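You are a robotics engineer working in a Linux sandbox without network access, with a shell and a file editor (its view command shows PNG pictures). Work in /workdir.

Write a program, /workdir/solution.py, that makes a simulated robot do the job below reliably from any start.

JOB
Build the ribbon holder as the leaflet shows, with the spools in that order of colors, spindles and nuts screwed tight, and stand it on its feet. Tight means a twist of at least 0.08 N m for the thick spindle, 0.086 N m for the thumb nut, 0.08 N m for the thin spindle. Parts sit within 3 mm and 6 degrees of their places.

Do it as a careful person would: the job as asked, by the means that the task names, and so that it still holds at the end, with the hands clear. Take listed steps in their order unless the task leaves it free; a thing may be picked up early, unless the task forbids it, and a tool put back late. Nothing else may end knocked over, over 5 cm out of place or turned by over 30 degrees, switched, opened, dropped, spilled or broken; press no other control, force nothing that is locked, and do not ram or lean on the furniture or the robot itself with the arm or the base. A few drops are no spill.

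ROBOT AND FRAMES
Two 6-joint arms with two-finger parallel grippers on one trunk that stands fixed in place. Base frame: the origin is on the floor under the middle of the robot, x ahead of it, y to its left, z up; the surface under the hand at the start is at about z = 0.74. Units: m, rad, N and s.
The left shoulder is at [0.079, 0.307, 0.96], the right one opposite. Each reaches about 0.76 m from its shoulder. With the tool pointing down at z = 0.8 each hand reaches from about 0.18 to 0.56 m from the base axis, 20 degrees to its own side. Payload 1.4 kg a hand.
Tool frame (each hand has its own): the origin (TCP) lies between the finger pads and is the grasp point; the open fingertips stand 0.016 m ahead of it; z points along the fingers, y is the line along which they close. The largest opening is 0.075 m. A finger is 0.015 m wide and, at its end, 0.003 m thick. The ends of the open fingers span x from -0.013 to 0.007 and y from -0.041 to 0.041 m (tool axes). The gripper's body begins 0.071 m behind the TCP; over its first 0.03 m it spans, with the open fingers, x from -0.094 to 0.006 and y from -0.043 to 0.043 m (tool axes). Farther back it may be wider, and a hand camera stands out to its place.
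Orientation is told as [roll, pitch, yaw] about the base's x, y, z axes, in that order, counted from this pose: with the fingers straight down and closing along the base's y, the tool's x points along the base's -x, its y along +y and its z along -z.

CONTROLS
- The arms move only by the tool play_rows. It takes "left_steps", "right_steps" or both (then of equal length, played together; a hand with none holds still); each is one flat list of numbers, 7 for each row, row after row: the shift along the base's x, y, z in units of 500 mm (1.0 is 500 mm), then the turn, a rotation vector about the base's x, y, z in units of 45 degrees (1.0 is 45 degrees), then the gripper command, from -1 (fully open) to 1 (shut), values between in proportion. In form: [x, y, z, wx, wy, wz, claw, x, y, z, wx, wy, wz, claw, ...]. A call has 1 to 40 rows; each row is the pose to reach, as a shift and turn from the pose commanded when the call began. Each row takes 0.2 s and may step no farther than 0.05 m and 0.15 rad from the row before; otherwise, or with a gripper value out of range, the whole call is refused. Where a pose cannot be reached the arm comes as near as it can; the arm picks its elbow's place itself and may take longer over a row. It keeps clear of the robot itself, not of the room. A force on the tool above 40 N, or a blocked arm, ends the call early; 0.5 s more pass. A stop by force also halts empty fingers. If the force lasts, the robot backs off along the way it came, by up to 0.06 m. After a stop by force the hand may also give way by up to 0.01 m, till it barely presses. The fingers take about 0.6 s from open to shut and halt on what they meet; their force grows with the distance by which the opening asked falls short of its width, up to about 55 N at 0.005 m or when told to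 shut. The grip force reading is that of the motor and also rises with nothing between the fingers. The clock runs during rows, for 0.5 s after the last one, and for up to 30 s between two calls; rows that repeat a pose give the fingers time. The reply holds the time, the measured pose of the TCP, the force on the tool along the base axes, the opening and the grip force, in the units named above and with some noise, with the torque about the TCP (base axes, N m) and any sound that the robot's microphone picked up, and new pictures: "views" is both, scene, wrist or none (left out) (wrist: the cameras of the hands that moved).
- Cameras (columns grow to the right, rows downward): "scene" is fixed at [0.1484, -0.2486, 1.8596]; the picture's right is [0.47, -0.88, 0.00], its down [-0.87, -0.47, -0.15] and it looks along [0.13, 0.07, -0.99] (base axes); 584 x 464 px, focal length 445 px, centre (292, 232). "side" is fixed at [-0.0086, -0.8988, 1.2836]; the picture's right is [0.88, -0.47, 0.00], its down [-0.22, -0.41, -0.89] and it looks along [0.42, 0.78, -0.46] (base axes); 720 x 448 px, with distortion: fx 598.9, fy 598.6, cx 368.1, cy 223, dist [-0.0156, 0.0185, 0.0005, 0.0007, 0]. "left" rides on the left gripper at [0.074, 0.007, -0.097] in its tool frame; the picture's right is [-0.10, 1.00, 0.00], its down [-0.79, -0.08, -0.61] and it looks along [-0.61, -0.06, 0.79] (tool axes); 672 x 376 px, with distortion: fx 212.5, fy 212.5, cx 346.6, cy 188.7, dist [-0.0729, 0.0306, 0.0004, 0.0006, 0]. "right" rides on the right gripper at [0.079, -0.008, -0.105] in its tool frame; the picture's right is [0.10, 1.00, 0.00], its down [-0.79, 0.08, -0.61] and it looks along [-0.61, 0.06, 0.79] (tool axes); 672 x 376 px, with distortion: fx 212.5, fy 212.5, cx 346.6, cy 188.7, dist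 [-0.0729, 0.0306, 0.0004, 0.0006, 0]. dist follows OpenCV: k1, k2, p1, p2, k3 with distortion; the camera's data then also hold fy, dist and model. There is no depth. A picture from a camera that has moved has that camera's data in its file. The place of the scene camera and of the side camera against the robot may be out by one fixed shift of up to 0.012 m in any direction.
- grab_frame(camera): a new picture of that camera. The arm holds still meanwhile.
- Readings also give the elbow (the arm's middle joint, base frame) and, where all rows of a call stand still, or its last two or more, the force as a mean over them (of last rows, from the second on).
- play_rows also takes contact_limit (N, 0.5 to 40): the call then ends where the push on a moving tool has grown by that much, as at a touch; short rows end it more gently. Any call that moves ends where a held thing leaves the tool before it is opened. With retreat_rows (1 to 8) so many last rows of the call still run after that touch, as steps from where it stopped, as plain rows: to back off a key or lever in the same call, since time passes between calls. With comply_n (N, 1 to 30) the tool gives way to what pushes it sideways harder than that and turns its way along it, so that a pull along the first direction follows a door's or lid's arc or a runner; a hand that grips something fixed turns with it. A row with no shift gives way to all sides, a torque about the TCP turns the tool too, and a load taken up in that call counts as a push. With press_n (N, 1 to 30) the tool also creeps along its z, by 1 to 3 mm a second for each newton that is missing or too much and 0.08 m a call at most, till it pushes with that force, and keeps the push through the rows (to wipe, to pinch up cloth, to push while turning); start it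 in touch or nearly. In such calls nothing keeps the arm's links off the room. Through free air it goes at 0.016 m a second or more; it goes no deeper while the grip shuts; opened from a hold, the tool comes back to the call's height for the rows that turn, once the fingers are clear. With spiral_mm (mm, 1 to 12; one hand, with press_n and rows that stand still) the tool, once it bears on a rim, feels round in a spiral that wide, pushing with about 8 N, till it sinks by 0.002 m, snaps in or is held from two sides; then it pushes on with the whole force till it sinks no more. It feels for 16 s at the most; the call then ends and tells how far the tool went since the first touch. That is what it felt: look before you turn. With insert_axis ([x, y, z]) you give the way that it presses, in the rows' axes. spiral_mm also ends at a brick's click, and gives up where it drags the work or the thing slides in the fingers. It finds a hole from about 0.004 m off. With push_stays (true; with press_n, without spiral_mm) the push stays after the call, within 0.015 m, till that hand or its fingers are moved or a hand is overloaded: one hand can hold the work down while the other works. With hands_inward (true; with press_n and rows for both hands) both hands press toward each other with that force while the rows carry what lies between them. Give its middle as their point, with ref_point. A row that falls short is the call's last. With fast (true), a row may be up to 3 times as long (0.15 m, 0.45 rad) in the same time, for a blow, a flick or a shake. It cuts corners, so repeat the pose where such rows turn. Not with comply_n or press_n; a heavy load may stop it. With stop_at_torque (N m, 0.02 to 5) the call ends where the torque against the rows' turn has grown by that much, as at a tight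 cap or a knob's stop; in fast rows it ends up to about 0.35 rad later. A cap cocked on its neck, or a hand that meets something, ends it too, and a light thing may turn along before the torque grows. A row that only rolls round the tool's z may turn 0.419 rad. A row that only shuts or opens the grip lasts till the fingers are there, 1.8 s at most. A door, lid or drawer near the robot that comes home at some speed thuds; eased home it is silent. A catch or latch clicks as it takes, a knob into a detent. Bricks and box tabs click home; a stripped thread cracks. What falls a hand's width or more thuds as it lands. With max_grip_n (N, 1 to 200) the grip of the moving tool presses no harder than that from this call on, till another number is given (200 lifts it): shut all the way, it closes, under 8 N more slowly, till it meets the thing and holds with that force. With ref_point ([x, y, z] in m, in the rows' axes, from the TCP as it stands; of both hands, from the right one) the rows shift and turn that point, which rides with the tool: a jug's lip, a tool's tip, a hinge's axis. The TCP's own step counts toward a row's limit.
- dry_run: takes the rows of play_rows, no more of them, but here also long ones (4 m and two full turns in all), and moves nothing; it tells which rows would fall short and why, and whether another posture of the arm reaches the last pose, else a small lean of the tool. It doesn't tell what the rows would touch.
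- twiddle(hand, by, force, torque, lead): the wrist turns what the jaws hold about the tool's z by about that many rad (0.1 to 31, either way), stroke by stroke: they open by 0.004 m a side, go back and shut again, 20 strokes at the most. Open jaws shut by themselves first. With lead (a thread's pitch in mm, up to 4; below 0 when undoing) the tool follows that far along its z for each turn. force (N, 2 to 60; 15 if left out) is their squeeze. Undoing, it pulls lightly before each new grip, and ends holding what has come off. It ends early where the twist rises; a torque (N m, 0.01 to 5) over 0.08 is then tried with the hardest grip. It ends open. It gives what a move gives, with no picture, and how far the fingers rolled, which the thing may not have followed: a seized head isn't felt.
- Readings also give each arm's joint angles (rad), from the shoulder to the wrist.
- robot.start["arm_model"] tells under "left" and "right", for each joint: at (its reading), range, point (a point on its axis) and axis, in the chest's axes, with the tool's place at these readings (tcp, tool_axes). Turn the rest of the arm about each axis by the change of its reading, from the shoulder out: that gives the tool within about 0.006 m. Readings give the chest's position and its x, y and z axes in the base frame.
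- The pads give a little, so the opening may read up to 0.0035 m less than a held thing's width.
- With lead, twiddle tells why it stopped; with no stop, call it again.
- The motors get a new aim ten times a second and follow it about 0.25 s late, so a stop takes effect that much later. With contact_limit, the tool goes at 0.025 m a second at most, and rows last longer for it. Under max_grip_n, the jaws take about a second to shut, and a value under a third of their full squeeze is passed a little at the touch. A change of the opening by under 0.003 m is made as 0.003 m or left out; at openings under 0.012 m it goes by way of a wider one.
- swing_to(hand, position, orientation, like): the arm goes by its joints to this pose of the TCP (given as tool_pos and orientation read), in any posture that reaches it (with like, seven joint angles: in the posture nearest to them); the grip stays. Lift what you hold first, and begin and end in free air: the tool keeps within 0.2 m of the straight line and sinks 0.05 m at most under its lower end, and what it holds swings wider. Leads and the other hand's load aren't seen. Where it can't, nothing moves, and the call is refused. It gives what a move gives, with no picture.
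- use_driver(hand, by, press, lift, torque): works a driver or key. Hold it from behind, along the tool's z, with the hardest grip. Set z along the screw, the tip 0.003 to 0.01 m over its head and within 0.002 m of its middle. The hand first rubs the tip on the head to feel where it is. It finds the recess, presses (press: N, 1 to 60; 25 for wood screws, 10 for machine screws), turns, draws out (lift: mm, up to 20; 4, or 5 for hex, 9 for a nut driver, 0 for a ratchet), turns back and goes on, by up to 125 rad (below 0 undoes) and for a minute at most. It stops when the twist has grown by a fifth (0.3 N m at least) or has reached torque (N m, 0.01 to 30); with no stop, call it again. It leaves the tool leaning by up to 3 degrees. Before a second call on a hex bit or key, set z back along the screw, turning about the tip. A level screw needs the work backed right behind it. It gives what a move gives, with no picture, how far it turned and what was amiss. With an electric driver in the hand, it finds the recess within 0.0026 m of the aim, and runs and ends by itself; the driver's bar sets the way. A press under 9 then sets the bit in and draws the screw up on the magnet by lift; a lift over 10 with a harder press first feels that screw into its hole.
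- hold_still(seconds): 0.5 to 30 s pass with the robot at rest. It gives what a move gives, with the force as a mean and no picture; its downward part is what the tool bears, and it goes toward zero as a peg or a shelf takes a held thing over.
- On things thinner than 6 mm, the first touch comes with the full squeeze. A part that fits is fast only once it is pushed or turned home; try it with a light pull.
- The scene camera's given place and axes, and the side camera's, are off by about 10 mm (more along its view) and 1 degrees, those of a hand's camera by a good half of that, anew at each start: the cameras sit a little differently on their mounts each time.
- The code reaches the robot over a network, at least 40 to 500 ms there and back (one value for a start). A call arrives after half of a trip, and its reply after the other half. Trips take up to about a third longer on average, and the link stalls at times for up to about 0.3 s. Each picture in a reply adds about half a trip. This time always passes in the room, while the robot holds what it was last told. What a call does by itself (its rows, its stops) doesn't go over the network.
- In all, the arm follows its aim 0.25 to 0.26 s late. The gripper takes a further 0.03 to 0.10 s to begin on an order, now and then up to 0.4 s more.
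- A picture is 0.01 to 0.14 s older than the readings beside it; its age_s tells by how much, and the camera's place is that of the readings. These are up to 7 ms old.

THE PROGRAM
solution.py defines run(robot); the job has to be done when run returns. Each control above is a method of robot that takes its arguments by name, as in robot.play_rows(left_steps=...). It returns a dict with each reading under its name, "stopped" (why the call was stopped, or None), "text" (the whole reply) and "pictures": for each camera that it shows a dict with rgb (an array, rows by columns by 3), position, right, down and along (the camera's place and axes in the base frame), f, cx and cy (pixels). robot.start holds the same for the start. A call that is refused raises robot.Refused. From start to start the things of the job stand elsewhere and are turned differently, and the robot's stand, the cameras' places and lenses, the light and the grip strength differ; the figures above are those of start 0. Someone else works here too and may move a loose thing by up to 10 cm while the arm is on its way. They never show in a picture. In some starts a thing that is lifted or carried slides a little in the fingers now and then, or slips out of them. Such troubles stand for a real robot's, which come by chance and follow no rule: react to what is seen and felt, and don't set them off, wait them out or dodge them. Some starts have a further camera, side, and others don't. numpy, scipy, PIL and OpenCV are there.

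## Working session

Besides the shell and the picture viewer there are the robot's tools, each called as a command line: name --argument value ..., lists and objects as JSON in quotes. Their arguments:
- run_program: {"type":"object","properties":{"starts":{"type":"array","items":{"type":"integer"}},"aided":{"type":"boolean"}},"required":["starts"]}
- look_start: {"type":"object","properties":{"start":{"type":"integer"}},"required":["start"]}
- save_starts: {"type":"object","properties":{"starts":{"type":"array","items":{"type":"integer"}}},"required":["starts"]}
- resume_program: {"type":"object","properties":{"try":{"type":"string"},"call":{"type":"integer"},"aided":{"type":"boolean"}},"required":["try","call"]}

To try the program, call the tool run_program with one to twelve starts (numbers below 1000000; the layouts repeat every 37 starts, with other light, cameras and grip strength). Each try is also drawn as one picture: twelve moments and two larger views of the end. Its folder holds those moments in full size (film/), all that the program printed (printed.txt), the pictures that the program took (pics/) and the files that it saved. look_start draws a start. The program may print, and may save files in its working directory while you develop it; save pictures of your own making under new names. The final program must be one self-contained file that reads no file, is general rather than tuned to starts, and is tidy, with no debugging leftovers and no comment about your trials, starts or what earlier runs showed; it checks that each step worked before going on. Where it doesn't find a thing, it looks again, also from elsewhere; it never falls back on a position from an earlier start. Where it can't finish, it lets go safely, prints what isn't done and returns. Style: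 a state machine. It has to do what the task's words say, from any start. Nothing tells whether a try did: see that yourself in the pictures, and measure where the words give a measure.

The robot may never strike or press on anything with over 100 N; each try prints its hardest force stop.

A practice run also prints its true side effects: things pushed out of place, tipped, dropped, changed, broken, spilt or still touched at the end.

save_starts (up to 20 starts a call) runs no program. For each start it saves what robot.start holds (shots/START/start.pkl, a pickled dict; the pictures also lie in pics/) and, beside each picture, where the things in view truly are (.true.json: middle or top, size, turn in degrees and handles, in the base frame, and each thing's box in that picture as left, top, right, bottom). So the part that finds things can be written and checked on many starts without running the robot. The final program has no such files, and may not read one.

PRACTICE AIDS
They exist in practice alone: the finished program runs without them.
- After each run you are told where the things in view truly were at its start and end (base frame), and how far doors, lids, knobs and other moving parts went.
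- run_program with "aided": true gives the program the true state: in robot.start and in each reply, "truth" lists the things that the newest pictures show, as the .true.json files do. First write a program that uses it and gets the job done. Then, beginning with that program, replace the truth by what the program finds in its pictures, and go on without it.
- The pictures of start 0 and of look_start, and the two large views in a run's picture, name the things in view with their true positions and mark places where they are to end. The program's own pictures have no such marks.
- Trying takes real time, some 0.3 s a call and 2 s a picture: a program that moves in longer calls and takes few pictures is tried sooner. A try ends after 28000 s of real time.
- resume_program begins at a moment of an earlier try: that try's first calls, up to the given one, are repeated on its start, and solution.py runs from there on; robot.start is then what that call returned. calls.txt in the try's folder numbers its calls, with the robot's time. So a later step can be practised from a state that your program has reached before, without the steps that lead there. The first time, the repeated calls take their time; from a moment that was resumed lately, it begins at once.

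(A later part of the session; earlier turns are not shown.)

```bash
cd /workdir/src; cat p8a_planning.py p8b_eyes.py
```

```text
# ---------------------------------------------------------------------------
# Planning of grasps and places
# ---------------------------------------------------------------------------

YAWS = np.radians(np.arange(0, 360, 15))
# Leans of the hand on a round part: forward to reach far, backward to work near the body.
SMALL_LEAN = (0.0, 0.13, 0.26)
FORWARD_LEAN = (*SMALL_LEAN, 0.39, 0.5, 0.6)
ANY_LEAN = (*FORWARD_LEAN, 0.75, 0.9, -0.13, -0.26, -0.39, -0.5, -0.6, -0.75, -0.9)
PAD = np.array([-0.003, 0.0, 0.009])
FINGER_ROOM = 0.009
Stance = collections.namedtuple("Stance", "cost pose held")


def in_fingers(tips, lean=0.0):
    """Pose in the tool's frame of a round thing, with the fingertips at a level of it."""
    axes = (about(1, -lean) @ TOOL_DOWN).T
    return Pose(PAD - (tips + 0.007 * math.cos(lean) + 0.01 * abs(math.sin(lean))) * axes[:, 2], axes)


def way_in(pose):
    return [pose.backed(distance) for distance in (0, 0.025, 0.055)]


def best_stance(scene, arm, target, helds, opening, way=way_in, but=(), yaws=YAWS):
    """The best tool pose that has a round thing, held in one of some ways, at a target.

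    `way` gives for a tool pose all those that have to be in reach and clear.
    Near the base and near the vertical the arm is at its most exact.
    """
    options = []
    for held, yaw in itertools.product(helds, yaws):
        pose = target @ Pose(R=about(2, yaw)) @ held.inverse()
        if joint_room(inverse(arm.hand, pose)) < -0.1:
            continue
        stations = np.array([arm.solve(station) for station in way(pose)])
        room = joint_room(stations)
        if room > 0.0:
            hub = span(pose(-HUB_TO_TCP) - ROOT[arm.hand])
            cost = (2 * max(0.0, hub - 0.4) + 0.5 * angle_between(pose.axis, -UP)
                    + 0.3 * angle_between(pose.axis, -target.axis) + max(0.0, 0.12 - room)
                    + 0.01 * abs(stations[0, 5] - arm.joints[5]))
            options.append((Stance(cost, pose, held), stations))
    best, but = None, [*but, *scene.arms]
    touched = [thing for thing in scene.things.values() if thing.pose is target]
    for stance, stations in sorted(options, key=lambda option: option[0].cost):
        if best and best.cost < stance.cost:
            break
        if all(scene.clearance(arm, joints, opening, but) > 0.0015 for joints in stations):
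            gap = min(scene.clearance(arm, joints, opening, [ROOM, scene.board, *touched, *but])
                      for joints in stations)
            stance = stance._replace(cost=stance.cost + 25 * max(0.0, 0.012 - gap))
            if (not best or stance.cost < best.cost) and all(
                    scene.allows(arm, joints) for joints in (stations[0], stations[-1])):
                best = stance
    return best


def grasp_for(scene, arm, thing, leans):
    """How an arm can take a round thing, if it can."""
    tilted = angle_between(thing.pose.axis, UP) > 0.1
    helds = [in_fingers(thing.tips + rise, lean)
             for rise in ((0, 0.003) if tilted else (0,)) for lean in leans]
    return best_stance(scene, arm, thing.pose, helds, min(WIDEST, thing.width + 2 * FINGER_ROOM))


def orbit(arm, target, held, first, last, step):
    """Tool poses that turn a held thing on the spot, from one roll of the wrist to another."""
    def turned(yaw):
        return target @ Pose(R=about(2, yaw)) @ held.inverse()

    ends = []
    for roll in (first, last):
        yaw = 0.0
        for _ in range(4):
            yaw += wrap(arm.solve(turned(yaw))[5] - roll)
        ends.append(yaw)
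    swing = first - last + wrap(ends[1] - ends[0] - (first - last))
    return [turned(ends[0] + part) for part in np.linspace(0, swing, 1 + math.ceil(abs(swing) / step))]


def gap_to(thing, points):
    """How near some points come to a thing."""
    local = thing.pose.inverse()(points)
    return min(solid.distance(local).min() for solid in thing.all_solids)


RIM = np.vstack([segment((*start, -0.005), (*end, -0.005), 0.012)[:, :3] for start, end
                 in zip(panel_outline(), np.roll(panel_outline(), -1, axis=0))]
                + [[(x, y, -0.005) for x, y in panel_outline()]])
CORNERS = np.array([(x, y * side, 0) for x, y in ((-0.045, 0.088), (0.04, 0.07)) for side in (-1, 1)])
HOLES = np.array([(*HOLE[name], 0) for name in ("thick", "thin")])


def track(start, goal, step=0.01):
    """Poses of the holder as it slides from one place to another."""
    length = max(span(goal.p - start.p), 0.12 * abs(wrap(goal.yaw - start.yaw)))
    return [start.toward(goal, part) for part in np.linspace(0, 1, 2 + int(length / step))]


def crowds(places, thing, start, goal):
    """At which places a loose part would be in the holder's way, or too near its goal to be taken."""
    swept = np.vstack([pose(RIM) for pose in track(start, goal, 0.02)])
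    return ((cdist(places[:, :2], swept[:, :2]).min(1) < thing.width / 2 + 0.02)
            | (cdist(places[:, :2], goal(RIM)[:, :2]).min(1) < 0.058))


def plan_slide(scene, holder, unfitness, yaws):
    """The best place for the holder, and the loose parts that lie in its way there."""
    here = settled(holder.pose)
    loose = [thing for thing in scene.standing() if thing.name in LOOSE]
    fixed = [scene.racks, *scene.standing(holder, *loose)]
    least_gap = min([0.012] + [gap_to(thing, here(RIM)) - 0.003 for thing in fixed])
    moves = sorted((0.12 + span(shift) + 0.04 * abs(yaw), yaw, *shift)
                   for shift in grid(0.015, 0.24, 0.3) for yaw in yaws)
    best = (unfitness(here), None, [])
    for effort, yaw, *shift in moves:
        if effort > best[0]:
            break
        goal = here.shifted(shift).turned(about(2, yaw))
        supported = scene.on_board(goal(RIM), -0.045) and scene.on_board(goal(HOLES), 0.012)
        cost = effort + unfitness(goal) if supported else math.inf
        cost += 0.15 * (cost < best[0] and not scene.on_board(goal(RIM), -0.018))
        if cost < best[0]:
            swept = np.vstack([pose(RIM) for pose in track(here, goal, 0.02)])
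            if min(gap_to(thing, swept) for thing in fixed) > least_gap:
                in_way = [thing for thing in loose if crowds(thing.pose.p[None], thing, here, goal)[0]]
                best = min(best, (cost + 0.12 * len(in_way), goal, in_way), key=lambda b: b[0])
    if best[0] == math.inf:
        raise Trouble("there is no place on the board at which the holder can be worked on")
    return best[1:]


def free_places(scene, arm, holder_goal=None):
    """Level poses on the board for an arm's load, those handiest for the right arm first."""
    thing = arm.load
    places = scene.board.pose(grid(0.015, *(BOARD_HALF - thing.width / 2 - 0.012)))
    cost = 0.3 * cdist([thing.pose.p[:2]], places[:, :2])[0] + 3 * np.maximum(0, 0.29 - places[:, 0])
    for hand, reach, weight in (("right", 0.44, 3), ("right", 0.53, 10),
                                (arm.hand, 0.46 - 0.16 * arm.held.axis[0], 3)):
        cost += weight * np.maximum(0, cdist([ROOT[hand][:2]], places[:, :2])[0] - reach)
    for other in [scene.racks, *scene.standing(thing)]:
        local = other.pose.inverse()(places + 0.008 * UP)
        gaps = np.min([solid.distance(local) for solid in other.all_solids], 0) - thing.width / 2
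        if other.name in LOOSE:
            gaps = cdist([other.pose.p[:2]], places[:, :2])[0] - (other.width + thing.width) / 2
        cost += np.where(gaps < 0.018, np.inf, 4 * np.maximum(0, 0.045 - gaps))
    here = scene.things[HOLDER].pose
    for shift in 0.01 * grid(1, 1, 1):
        cost[crowds(places + shift, thing, here, holder_goal or here)] = np.inf
    return [Pose((*places[index, :2], BOARD + thing.height))
            for index in np.argsort(cost) if np.isfinite(cost[index])]


ON_FEET = Pose((0, 0, 0.045), about(1, -math.pi / 2))


def settled(pose):
    """The holder at rest on the board near a pose: lying on its threaded panel, or on its feet."""
    rest = Pose((0, 0, PANEL)) if pose.axis[2] > 0.7 else ON_FEET
    return Pose((*pose.p[:2], BOARD), about(2, bearing(pose.R[:, 1]) - math.pi / 2)) @ rest


def plan_standing(scene, arm):
    """The tool pose, not far off, that stands the holder in an arm's hand on its feet."""
    feet = [(-0.045, y, z) for y in (-0.088, 0.088) for z in (-PANEL, BODY + PANEL)]
    options = []
    for place, yaw in itertools.product(scene.board.pose(grid(0.02, *BOARD_HALF)), YAWS):
        stand = Pose(place, about(2, yaw)) @ ON_FEET
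        if span(place - arm.pose.p) < 0.3 and scene.on_board(stand(feet), 0.015):
            pose = stand @ arm.held.inverse()
            joints, hub = inverse(arm.hand, pose), span(pose(-HUB_TO_TCP) - ROOT[arm.hand])
            if joint_room(joints) > 0.15:
                options.append((np.linalg.norm(joints - arm.joints) + 10 * max(0.0, hub - 0.42), pose))
    for _, pose in sorted(options, key=lambda option: option[0]):
        if scene.clearance(arm, arm.solve(pose.shifted(0.012 * UP))) > 0.009:
            return pose
    raise Trouble("there is no place to stand the holder")

# ---------------------------------------------------------------------------
# Keeping track of things
# ---------------------------------------------------------------------------

SWAYS = [turn((x, y, 0)) for x, y in itertools.product(np.radians(np.arange(-12, 13, 4)), repeat=2)]


def resting(scene, thing, place, axes):
    """The pose in which a thing with some axes rests on what is under a place."""
    corners = np.vstack([solid.corners for solid in thing.solids]) @ axes.T
    floor = BOARD if scene.on_board(place) else TABLE
    return Pose((*(place - corners.mean(0))[:2], floor - corners[:, 2].min()), axes)


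def middle_of(thing):
    return thing.pose(np.vstack([solid.corners for solid in thing.solids]).mean(0))


class Eyes:
    """Finds things again and measures them, with the hands' cameras."""

    def __init__(self, scene):
        self.scene = scene

    def note_spool(self, spool, pose, view):
        """Takes over a spool's pose; one that is about level lies flat on what is under it."""
        if angle_between(pose.axis, UP) < 0.1:
            sight, level = pose.p - view.camera.p, resting(self.scene, spool, pose.p, np.eye(3)).p[2]
            pose = Pose(pose.p + sight / sight[2] * np.clip(level - pose.p[2], -0.003, 0.003))
        spool.pose = pose

    def locate_spool(self, spool, view):
        """Looks for a spool where it was and, if it isn't there, for all of them anywhere."""
        pose, met = fit_spool(view, spool, spool.pose, self.scene.screens(spool))
        if met > 0.8 and ring_colour(view, spool, pose) == spool.name:
            self.note_spool(spool, pose, view)
            return True
        found = spot_spools(view)
        for other in self.scene.standing():
            if other.name in found:
                pose = found[other.name]
                doubt = 0.01 + 0.05 * np.linalg.norm(pose.p - view.camera.p)
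                if other is spool or span(pose.p - other.pose.p) > doubt:
                    self.note_spool(other, pose, view)
        return spool.name in found

    def fit_nut(self, nut, view, place):
        """Tries a nut upright, tipped onto its boss and its head's rim, and on that rim alone."""
        others = self.scene.screens(nut)
        best = (nut.pose, 0.0)
        for tilt in (0.0, 0.73, math.pi / 2):
            for yaw in YAWS[::2] if tilt else (0.0,):
                start = resting(self.scene, nut, place, about(2, yaw) @ about(1, tilt))
                sway = 0.15 if tilt or not self.scene.on_board(place, 0.012) else 0.01
                pose, met = pin_down(nut, [view], start, 0.012, (0.01, 0.01, 0.003, sway, sway, sway), others)
                best = max(best, (pose, met - 0.05 * bool(tilt)), key=lambda pair: pair[1])
            if best[1] > 0.85:
                break
        return best

    def guesses(self, thing, view):
        """Yields fits of a thing to a picture, first where it was and then farther off."""
        others = self.scene.screens(thing)
        if thing.name in NUTS:
            yield self.fit_nut(thing, view, middle_of(thing))
            places = [pose.p for pose in find_nuts([view], self.scene)
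                      if all(span(pose.p - other.pose.p) > 0.02 for other in others)]
            for place in sorted(places, key=lambda place: span(place - thing.pose.p))[:3]:
                yield self.fit_nut(thing, view, place)
        elif thing.name in RACK_Y:
            foot = (*thing.pose.p[:2], BOARD + RACK_TOP)
            yield pin_down(thing, [view], Pose(foot, thing.pose.R), 0.012, STANDING, others)
            starts = [Pose(foot, sway) for sway in SWAYS]
            pose, _ = search(thing, [view], starts, grid(0.002, 0.012, 0.012), others)
            yield pin_down(thing, [view], pose, 0.003, STANDING, others)
        elif thing.name == HOLDER:
            yield pin_down(thing, [view], settled(thing.pose), 0.0045, LYING_NEAR, others)
            for reach, yaws in ((0.015, (-4, 0, 4)), (0.045, range(-30, 31, 5)),
                                (0.12, range(-45, 46, 5)), (0.1, range(50, 311, 5))):
                starts = [settled(thing.pose).turned(about(2, math.radians(yaw))) for yaw in yaws]
                pose, _ = search(thing, [view], starts, grid(0.0025, reach, reach), others)
                pose, met = pin_down(thing, [view], pose, 0.003, LYING_NEAR, others, (-0.03, 0, 0.03))
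                yield pose, met - min(0.12, 3 * span(pose.p - thing.pose.p))
        else:
            for reach in (0.015, 0.05):
                yield pin_down(thing, [view], thing.pose, reach, IN_SLOT, others)

    def locate(self, thing, view):
        """Takes a thing's pose from a picture; tells whether the picture shows it."""
        if thing.name in SPOOLS:
            return self.locate_spool(thing, view)
        best = (thing.pose, 0.0)
        for count, fitted in enumerate(self.guesses(thing, view)):
            best = max(best, fitted, key=lambda pair: pair[1])
            if best[1] > (0.8, 0.66, 0.6)[min(count, 2)]:
                break
        if best[1] > 0.5:
            thing.pose = best[0]
        return best[1] > 0.5

    def viewpoint(self, arm, thing, above=0.03):
        """A stance from which an arm's camera has a good view of a thing."""
        top = max(thing.pose(solid.corners)[:, 2].max() for solid in thing.solids)
        place = Pose((*middle_of(thing)[:2], max(top + above, BOARD + 0.09)))
        aside, yaws = 0.03, YAWS
        if abs(thing.pose.axis[2]) < 0.5 and isinstance(thing.solids[0], Plate):
            aside, yaws = -0.015, bearing(thing.pose.axis) + np.array([0, math.pi]) + YAWS[:5, None] - YAWS[2]
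        helds = [in_fingers(0.0, lean).shifted((aside - 0.05 * lean, 0, 0)) for lean in FORWARD_LEAN]
        return best_stance(self.scene, arm, place, helds, WIDEST, lambda pose: [pose], yaws=yaws.ravel())

    def vantages(self, arm, points, slant, lowest=0.0):
        """Yields postures that show some points at about a slant from above, the nearest first.

        The fingertips stay above the height `lowest`.
        """
        postures, eyes, distances = postures_facing(arm, points, 80000)
        sights = eyes - (*points.mean(0)[:2], points[:, 2].max())
        costs = np.linalg.norm(sights, axis=1) + 0.25 * np.abs(np.arccos(unit(sights)[:, 2]) - slant)
        costs[np.isinf(distances).any(1)] = np.inf
        for joints in postures[np.argsort(costs)[:np.isfinite(costs).sum()]]:
            if (arm.true_pose(joints)(FINGERTIPS)[:, 2].min() > lowest
                    and self.scene.clearance(arm, joints, WIDEST) > 0.035 and self.scene.allows(arm, joints)):
                yield joints

    def look_from(self, arm, goal):
        self.scene.make_way(arm)
        if not arm.load and arm.opening < WIDEST - 0.005:
            arm.set_opening(WIDEST)
        return self.scene.view_from(arm, goal)

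    def outlooks(self, thing):
        """Yields arms with goals from which to look for a thing, the likeliest first."""
        arms = [arm for arm in self.scene.arms[::-1] if not arm.load]
        for arm in arms:
            stance = self.viewpoint(arm, thing)
            if stance:
                yield arm, stance.pose
        yield from sorted(((arm, joints) for arm in arms for joints in LOOKOUTS * MIRROR[arm.hand]),
                          key=lambda out: span(forward(out[0].hand, out[1]).p - thing.pose.p))

    def find(self, thing):
        """Looks at a thing, or for it from all around; returns the view that shows it."""
        for arm, goal in self.outlooks(thing):
            view = self.look_from(arm, goal)
            if self.locate(thing, view):
                return view
        raise Trouble(f"the {thing.name} is not to be seen")

    def gauge(self, arm, view):
        """Measures where an arm's load truly sits in its fingers."""
        thing, tool = arm.load, arm.pose
        others = self.scene.screens(thing)
        most = 0.8 if thing.name in NUTS else 0.3
        starts = [tool @ arm.held.turned(about(1, angle), PAD) for angle in np.arange(-most, most + 0.01, 0.05)]
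        shifts = grid(0.001, 0.009, 0.002, 0.009, axes=tool.R)
        start, _ = search(thing, [view], starts, shifts, others)
        as_taken, as_found = (fit(thing, [view], guess, IN_HAND, others, tool.R)
                              for guess in (tool @ arm.held, start))
        best = as_found if as_found[1] > max(0.5, as_taken[1] + 0.12) else as_taken
        if best[1] < 0.3:
            raise Trouble(f"the {thing.name} is not to be seen in the fingers")
        arm.held = tool.inverse() @ best[0]

    def watch(self, arm, view):
        """Where an arm's load is, in a picture of the other hand's camera."""
        thing, start = arm.load, arm.pose @ arm.held
        others = self.scene.screens(thing)
        starts = [start.turned(about(2, yaw)) for yaw in np.radians((-4, -2, 0, 2, 4))]
        pose, _ = search(thing, [view], starts, grid(0.002, 0.014, 0.014, 0.008), others)
        pose, met, _ = fit(thing, [view], pose, (0.01,) * 3 + (0.05,) * 3, others, reaches=(5, 3, 2, 1.5, 1.5))
        if met < 0.45:
            raise Trouble(f"the {thing.name} is not to be seen in the fingers")
        return pose

    def sight_studs(self, arm, holder, skipped):
        """Takes an arm to where it sees the holder from above; returns the view and the studs' frame.

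        So many of the best postures are `skipped`.
        """
        arm.set_opening(WIDEST)
        for attempt in range(3):
            before, corners = holder.pose, holder.pose(0.6 * CORNERS + (BODY + STUD + PANEL) * UP)
            vantages = self.vantages(arm, corners, 0.3, corners[0, 2] + 0.05)
            joints = next(itertools.islice(vantages, skipped + attempt, None), LOOKOUTS[-1] * MIRROR[arm.hand])
            view = self.scene.view_from(arm, joints)
            if self.locate(holder, view) and span(holder.pose.p - before.p) < 0.03:
                studs = Thing("studs", [rod_solids(name, HOLE[name])[1] for name in ("thick", "thin")])
                pose, _, _ = fit(studs, [view], holder.pose, (0.001, 0.001, 0.0003, 0, 0, 0.015),
                                 reaches=(2, 1.5, 1.5))
                return view, pose @ Pose((0, 0, BODY + STUD))
        raise Trouble(f"the {arm.hand} hand's camera doesn't see the studs")

    def refine(self, thing, view):
        """Corrects a thing's pose a little in every way; tells whether the picture bears it out."""
        others = self.scene.screens(thing)
        starts = [thing.pose.turned(about(2, yaw)) for yaw in (-0.04, 0, 0.04)]
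        pose, _ = search(thing, [view], starts, grid(0.002, 0.012, 0.012, 0.012), others)
        pose, met, _ = fit(thing, [view], pose, (0.005,) * 3 + (0.03,) * 3, others, reaches=(6, 4, 3, 2, 1.5, 1.5))
        if met > 0.45:
            thing.pose = pose
        return met > 0.45

    def lift_of_holder(self, holder, seat, view):
        """How far a picture shows the holder lifted at a seat that it may hang from, or None."""
        others, centre = self.scene.screens(holder), holder.pose(seat.p)
        tilts = np.linspace(-0.12, 0.12, 5)
        starts = [holder.pose.turned(turn(vector), centre)
                  for vector in itertools.product(tilts, tilts, np.arange(-0.42, 0.15, 0.06))]
        pose, _ = search(holder, [view], starts, grid(0.002, 0.008, 0.008, 0.01) + 0.008 * UP, others)
        pose, met, _ = fit(holder, [view], pose, (0.005,) * 3 + (0.05,) * 3, others,
                           reaches=(7, 5, 4, 3, 2, 1.5, 1.5))
        return float(pose(seat.p)[2] - centre[2]) if met > 0.5 else None

    def height_over(self, thing, holder, seat):
        """How far above its seat on the holder a part is, or None if no picture shows it there."""
        corners = holder.pose(np.vstack([CORNERS - PANEL * UP, HOLES + (BODY + STUD) * UP]))
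        views = (self.look_from(arm, joints) for arm in self.scene.arms[::-1]
                 for joints in itertools.islice(self.vantages(arm, corners, 0.8), 0, 20, 10))
        for view in itertools.chain([self.find(holder)], (v for v in views if self.locate(holder, v))):
            others, start = self.scene.screens(thing), holder.pose @ seat
            shifts = np.arange(-0.002, 0.015, 0.001)[:, None] * start.axis
            pose, _ = search(thing, [view], [start], shifts, others)
            pose, met, _ = fit(thing, [view], pose, (0.0007, 0.0007, 0.003, 0.02, 0.02, 0.01), others)
            if met > 0.5:
                return float((pose.p - start.p) @ start.axis)
        return None
```

```bash
cd /workdir/src; cat p8c_hands.py
```

```text
# ---------------------------------------------------------------------------
# Handling things
# ---------------------------------------------------------------------------

LIGHT_GRIP, FIRM_GRIP = 25, 55
ROLL, PRESS = 1.9, 0.032


def likeliest_spot(misses, capture=0.001):
    """Where best to try for a hole next, counted from where it was seen, after misses at some spots."""
    spots = grid(0.0005, 0.005, 0.005)
    near = np.exp(-0.5 * (cdist(spots, np.reshape(misses, (-1, 3))) / capture) ** 2)
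    chances = np.exp(-0.5 * (spots ** 2).sum(1) / 0.0016 ** 2) * (1 - 0.8 * near).prod(1)
    return spots[chances.argmax()]


class Hands:
    """The skills of which the steps of the job are made.

    `drift` is how far beside its aim the right hand's load has lately come down.
    """

    def __init__(self, scene, eyes):
        self.scene, self.eyes = scene, eyes
        self.left, self.right = scene.arms
        self.spots_tried = collections.defaultdict(list)
        self.drift = np.zeros(3)

    @property
    def holder(self):
        return self.scene.things[HOLDER]

    def withdraw(self, arm, distance=0.045, direction=None):
        """Draws a hand straight back, or along a direction, as far as it can reach."""
        pose = arm.pose
        direction = -pose.axis if direction is None else direction
        rows = [arm.solve(pose.shifted(part * direction))
                for part in np.linspace(0, distance, 2 + int(distance / 0.012))[1:]]
        arm.shake([row for row in rows if joint_room(row) > -0.05] or rows[:1], fading=3)

    def pick(self, arm, thing, leans):
        """Takes up a round thing, after a last look at it from just above."""
        self.scene.make_way(arm)
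        seen = False
        for _ in range(5):
            grasp = grasp_for(self.scene, arm, thing, leans)
            if grasp is None:
                raise Trouble(f"the {arm.hand} hand can't get at the {thing.name}")
            above = grasp.pose.backed(0.055)
            if seen and span(above.p - arm.pose.p) < 0.015 and angle_between(
                    above.R[:, 1], arm.pose.R[:, 1]) < 0.3:
                break
            arm.set_opening(thing.width + 2 * FINGER_ROOM)
            seen = self.eyes.locate(thing, self.scene.view_from(arm, above))
            if not seen:
                self.eyes.find(thing)
                self.scene.make_way(arm)
        else:
            raise Trouble(f"the {thing.name} is not where it seemed to be")
        self.take(arm, thing, grasp.pose, grasp.held, 0.055)
        self.withdraw(arm, 0.03)

    def take(self, arm, thing, pose, held, distance):
        """Goes in along the fingers, from some distance, and grips a thing."""
        arm.shake(arm.line(pose.backed(distance), 0.01)[:-1]
                  + [arm.solve(pose.backed(part)) for part in np.linspace(distance, 0, 8)])
        if np.linalg.norm(arm.pose.p - pose.p) > 0.0025:
            arm.slide(pose)
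        arm.grip(thing, LIGHT_GRIP if thing.name in SPOOLS else FIRM_GRIP)
        arm.take_up(thing, held.shifted(arm.pose.inverse()(pose.p) * (1, 0, 1)))

    def hoist(self, arm, height):
        """Lifts an arm's load by a small height; returns how much higher it had to aim."""
        start = arm.pose
        for rise in height + np.array([0.003, 0.009, 0.015]):
            arm.slide(start.shifted(rise * UP), fading=3, free=False)
            if arm.pose.p[2] - start.p[2] > height:
                break
        return rise

    def put_aside(self, arm, holder_goal=None):
        """Sets an arm's load down at a free place on the board, as nearly level as may be."""
        thing = arm.load
        opening = min(WIDEST, thing.width + 2 * FINGER_ROOM)
        places = free_places(self.scene, arm, holder_goal)
        for tilt in (0.0, 0.3 * np.sign(arm.held.axis[0])):
            held = arm.held.turned(about(1, tilt))
            rise = 0.001 + thing.width / 2 * abs(tilt) * (thing.name in SPOOLS)
            for place in places[:150]:
                stance = best_stance(self.scene, arm, place.shifted(rise * UP), [held], opening, but=[thing])
                if stance:
                    self.scene.travel(arm, stance.pose.backed(0.02).shifted(0.015 * UP))
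                    arm.slide(stance.pose, 0.007, fading=6, free=False)
                    arm.let_go(FINGER_ROOM)
                    thing.pose = Pose((*thing.pose.p[:2], place.p[2]))
                    self.withdraw(arm)
                    return
        raise Trouble(f"there is no free place for the {thing.name}")

    def put_back(self, arm):
        """Returns an arm's load to where it was taken from."""
        pose = arm.origin @ arm.held.inverse()
        self.scene.travel(arm, pose.shifted(0.025 * UP))
        arm.slide(pose, 0.004, fading=6, free=False)
        arm.let_go(FINGER_ROOM)
        self.withdraw(arm)

    def lift_clear(self):
        """Lifts the right hand's load off the holder."""
        arm, height = self.right, 0.03
        if arm.load.name in SPOOLS:
            height = BOARD + PANEL + BODY + STUD + 0.016 + arm.load.height - (arm.pose @ arm.held).p[2]
        self.withdraw(arm, max(0.01, height), UP)

    def come_to_rest(self, arm):
        """Stops an arm pressing, and notes where its load may lie if it is gone."""
        if arm.load and not arm.holds(arm.load):
            thing, arm.load = arm.load, None
            pose = arm.pose @ arm.held
            if thing is self.holder:
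                thing.pose = settled(pose)
            elif thing.name in LOOSE:
                thing.pose = resting(self.scene, thing, pose.p, np.eye(3))
            else:
                thing.pose = arm.origin
        if np.linalg.norm(arm.aim.p - read_pose(arm.link.reply, arm.hand).p) > 0.01:
            arm.relax()

    def free(self, arm):
        """Leaves a hand empty and clear of things, whatever it was doing."""
        if arm.load:
            self.put_back(arm)
        elif self.scene.clearance(arm, arm.joints) < 0.02:
            if arm.claw > 0.99 and arm.opening > 0.002:
                arm.set_opening(arm.opening + 2 * FINGER_ROOM)
            self.withdraw(arm)

    def relocate(self, thing, holder_goal=None):
        """Moves a loose part to where it is out of the way and handy for the right arm."""
        grasps = {arm: grasp_for(self.scene, arm, thing, ANY_LEAN) for arm in self.scene.arms}
        if not any(grasps.values()):
            self.rake(thing)
            return
        arm = min(filter(grasps.get, grasps), key=lambda arm: grasps[arm].cost + 0.3 * (arm is self.left))
        self.pick(arm, thing, ANY_LEAN)
        self.put_aside(arm, holder_goal)

    def rake(self, thing):
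        """Draws a loose part that is out of reach nearer, with shut fingers laid on it."""
        self.eyes.find(thing)
        arm = min(self.scene.arms, key=lambda arm: span(thing.pose.p - ROOT[arm.hand]))
        away = thing.pose.p - ROOT[arm.hand]
        helds = [in_fingers(-0.003, lean).turned(about(2, roll), PAD)
                 for lean in (0.75, 0.9, 1.05) for roll in (-math.pi / 2, math.pi / 2)]
        others = self.scene.standing(thing)
        goals = [thing.pose.shifted(-max(0.03, span(away) - 0.59) / math.cos(aside) * heading(bearing(away) + aside))
                 for aside in (0, 0.3, -0.3, 0.6, -0.6)]
        goals.sort(key=lambda goal: -min([thing.width] + [
            gap_to(other, np.linspace(thing.pose.p, goal.p, 5) - 0.01 * UP) for other in others]))
        for goal in goals:
            stance = self.slide_stance(arm, thing, goal, helds, (0, 0, 0), 0.0)
            if stance:
                self.drag(arm, thing, goal, stance, 0.0)
                return
        raise Trouble(f"neither hand can get at the {thing.name}")

    def fetch(self, thing, leans):
        """Takes a round part into the right hand, by way of nearer places if need be."""
        for _ in range(4):
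            if thing.name in LOOSE and not grasp_for(self.scene, self.right, thing, leans):
                self.relocate(thing)
        self.pick(self.right, thing, leans)

    def arrange(self, unfitness, yaws=(0.0,)):
        """Brings the holder to a place on the board that suits the next step."""
        seen = False
        for _ in range(12):
            goal, in_way = plan_slide(self.scene, self.holder, unfitness, yaws)
            if goal is None:
                return
            if not seen:
                self.eyes.find(self.holder)
                seen = True
            elif in_way:
                for thing in in_way:
                    self.relocate(thing, goal)
                seen = False
            else:
                self.shift_holder(goal)
                self.eyes.find(self.holder)
        raise Trouble("the holder won't go to its place")

    def slide_stance(self, arm, thing, goal, helds, spot, opening):
        """The best stance at a spot of a thing that stays in reach all the way to a goal."""
        moves = [pose @ thing.pose.inverse() for pose in track(thing.pose, goal, 0.04)]

        def way(pose):
            return [move @ pose for move in moves] + [
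                end.shifted(0.03 * UP) for end in (pose, moves[-1] @ pose)]

        return best_stance(self.scene, arm, thing.pose @ Pose(spot), helds, opening, way, [thing])

    def drag(self, arm, thing, goal, stance, opening):
        """Slides a thing along with the fingertips pressed on it."""
        shift = (goal.p - thing.pose.p) * (1, 1, 0)
        self.scene.make_way(arm)
        arm.set_opening(opening)
        self.scene.travel(arm, stance.pose.shifted(0.03 * UP))
        arm.slide(stance.pose.shifted(0.008 * UP), 0.008, fading=5)
        pressing = stance.pose.shifted(-0.021 * UP)
        stopped = arm.play(arm.line(pressing, 0.003))
        aimed = moved = np.zeros(3)
        for _ in range(4):
            if stopped or span(shift - moved) < 0.006 or span(aimed - moved) > 0.06:
                break
            leg = np.linspace(aimed, aimed + shift - moved, 2 + int(span(shift - moved) / 0.01))
            stopped = arm.sweep([pressing.shifted(step) for step in leg])
            aimed, moved = leg[-1], (arm.pose.p - stance.pose.p) * (1, 1, 0)
        thing.pose = thing.pose.shifted(moved)
        arm.relax()
        self.withdraw(arm, 0.04, UP)
        if stopped:
            raise Trouble(f"the {thing.name} didn't slide: {stopped}")

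    def shift_holder(self, goal):
        """Moves the holder to a goal, or as far toward it as a hand can take it in one go."""
        holder, leans = self.holder, FORWARD_LEAN[:4] if self.holder.handles else FORWARD_LEAN
        helds = [in_fingers(0.003, lean) for lean in leans]
        spots = {(*HOLE[name], level): width for name, (level, width) in holder.handles.items()}
        for arm, part in itertools.product((self.right, self.left), (1.0, 0.7, 0.45)):
            stop = holder.pose.toward(goal, part)
            choices = [(self.slide_stance(arm, holder, stop, helds, spot, width + 0.024), width)
                       for spot, width in (spots or {(-0.003, 0, 0): 0.026}).items()]
            if any(stance for stance, _ in choices):
                stance, holder.width = min((choice for choice in choices if choice[0]),
                                           key=lambda choice: choice[0].cost)
                (self.lead if spots else self.drag)(arm, holder, stop, stance, holder.width + 0.024)
                return
        raise Trouble("the holder is out of reach")

    def lead(self, arm, holder, goal, stance, opening):
        """Carries the holder, just clear of the board, by a spindle's stud or nut."""
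        here = holder.pose
        self.scene.make_way(arm)
        arm.set_opening(opening)
        self.scene.travel(arm, stance.pose.backed(0.035))
        self.take(arm, holder, stance.pose, stance.pose.inverse() @ here, 0.035)
        rise = self.hoist(arm, 0.005)
        poses = [pose.shifted(rise * UP) @ arm.held.inverse() for pose in track(here, goal)]
        stopped = arm.sweep(poses)
        if stopped:
            raise Trouble(f"the holder didn't come along: {stopped}")
        arm.slide(poses[-1].shifted(-(rise + 0.002) * UP), fading=6, free=False)
        arm.let_go(0.012)
        holder.pose = settled(holder.pose)
        self.withdraw(arm, 0.035)

    def holds_askew(self):
        """Whether the right hand has a nut too far off its own axis to turn it."""
        return self.right.load.name in NUTS and angle_between(self.right.held.axis, -UP) > 0.15

    def line_up(self, seat, plan, rise):
        """Brings the right hand's load to some height over its seat on the holder.

        `plan` picks a tool pose for the seat's pose. Returns that pose, as
        corrected by a look at the load and the holder. The look is taken from
        a little to the side, where the two don't overlap in the picture.
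        """
        arm, name = self.right, self.right.load.name
        for _ in range(3):
            before = self.holder.pose
            pose = plan(before @ seat)
            placed = before.inverse() @ pose @ arm.held
            aside = 0.038 * unit(pose.R[:, 0] * (1, 1, 0))
            if name in HOLE:
                aside = (0.042 if name == "rail" else 0.028) * before.R[:, 0]
            view = self.scene.view_from(arm, pose.shifted(rise * UP - aside))
            self.eyes.gauge(arm, view)
            if self.holds_askew():
                raise Trouble(f"the {name} sits askew in the fingers")
            if not self.eyes.locate(self.holder, view):
                self.eyes.find(self.holder)
                self.scene.make_way(arm)
                continue
            goal = self.holder.pose @ placed @ arm.held.inverse()
            if span(goal.p - pose.p) < 0.015 and np.linalg.norm(turn_vector(goal.R @ pose.R.T)) < 0.1:
                arm.settle(goal.shifted(rise * self.holder.pose.axis))
                return goal
        raise Trouble(f"the {name} can't be lined up with its place")

    def sink(self, touch, depth):
        """Lowers the load to some depth past a pose; returns how far past it the hand has got."""
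        arm, up = self.right, self.holder.pose.axis
        hover = touch.shifted(0.006 * up)
        if (arm.pose.p - hover.p) @ up < -0.002:
            arm.shake(arm.line(arm.pose.shifted(0.005 * up), 0.005) + [arm.solve(hover)], fading=6)
        else:
            arm.slide(hover, fading=6)
        if (arm.pose.p - hover.p) @ up > 0.007:
            raise Trouble(f"the {arm.load.name} met something above its place")
        arm.slide(touch.shifted(-depth * up), 0.003, fading=6, free=False)
        return float((touch.p - arm.pose.p) @ up)

    def peck(self, touch, spot, depth, least=math.inf):
        """Sets the load down at a spot, counted from a pose; returns how far it sank and where.

        Only what sinks less than `least` has come down unguided, and shows the drift.
        """
        arm = self.right
        sunk, tip = self.sink(touch.shifted(spot - self.drift), depth), arm.held(arm.load.bottom)
        landed = (arm.pose(tip) - touch(tip)) * (1, 1, 0)
        if sunk < least:
            self.drift = (self.drift + 0.5 * (landed - spot)).clip(-0.004, 0.004)
        return sunk, landed

    def feel_rim(self, touch, depth):
        """Corrects the pose at which the load bears on a rim, by setting it down beside the hole."""
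        sunk, _ = self.peck(touch, 0.005 * touch.R[:, 1] * (1, 1, 0), depth)
        return touch.shifted(-sunk * self.holder.pose.axis)

    def feel_in(self, touch, depth, least):
        """Lowers the load at spot after spot, until it sinks past a rim; returns that spot."""
        tried = self.spots_tried[self.right.load.name]
        for _ in range(10):
            sunk, landed = self.peck(touch, likeliest_spot(tried), depth, least)
            if sunk > least:
                return landed
            tried.append(landed)
        del tried[:-3]
        raise Trouble(f"the {self.right.load.name} didn't go into its place")

    def set_on(self, touch, depth):
        """Sets the load down on a hole that can't be felt, where it is likeliest; returns that spot."""
        tried = self.spots_tried[self.right.load.name]
        spot = likeliest_spot(tried, 0.0018)
        for _ in range(5):
            if span(self.peck(touch, spot, depth)[1] - spot) < 0.0012:
                break
        tried.append(spot)
        return spot

    def find_studs(self, studs, eye):
        """Sets the plain panel on the studs' tips again and again, until they go into its holes.

        `studs` is the frame of the tips as seen from `eye`, where the left
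        hand's camera stays. Returns the pose to which the panel was last sent.
        """
        arm, tried = self.right, self.spots_tried["plain panel"]
        goal, spot = studs @ Pose((0, 0, PANEL)), np.zeros(3)
        for attempt in range(8):
            self.sink(goal @ arm.held.inverse(), 0.011)
            holes = self.eyes.watch(arm, self.left.look())(HOLES - PANEL * UP)
            sights = studs(HOLES) - eye
            if (holes - studs(HOLES))[:, 2].max() < -0.005:
                return goal
            tips = eye + sights * ((holes - eye)[:, 2] / sights[:, 2])[:, None]
            landed = (holes - tips).mean(0)
            twist = wrap(bearing(holes[1] - holes[0]) - bearing(tips[1] - tips[0]))
            if abs(twist) < 0.015:
                tried.append(landed)
            gain, last, spot = 0.6 if attempt else 0.9, spot, likeliest_spot(tried)
            goal = goal.turned(about(2, -gain * twist)).shifted(spot - last + gain * (last - landed))
        del tried[:-3]
        raise Trouble("the plain panel didn't go over the studs")

    def stroke(self, seat, press, **options):
        """Turns what the right hand grips clockwise, as far as the wrist goes.

        The hand presses by aiming some way below the seat. Tells whether the
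        turn was stopped.
        """
        arm = self.right
        poses = orbit(arm, seat.shifted(-press * seat.axis), arm.held, arm.joints[5], ROLL, 0.13)
        return bool(arm.sweep(poses, **options))

    def ease(self, seat, **options):
        """Takes the press off the part that the right hand grips."""
        arm = self.right
        pose = orbit(arm, seat, arm.held, arm.joints[5], ROLL, 1.0)[0]
        arm.slide(pose, 0.015, fading=2, free=False, **options)

    def regrip(self, part, seat):
        """Takes the right hand back round a part, for the next stroke."""
        arm = self.right
        arm.set_opening(part.width + 2 * FINGER_ROOM)
        if arm.sweep(orbit(arm, seat, arm.held, arm.joints[5], -ROLL, 0.3), fast=True):
            raise Trouble("the hand met something as it turned back")
        arm.grip(part, FIRM_GRIP)
```

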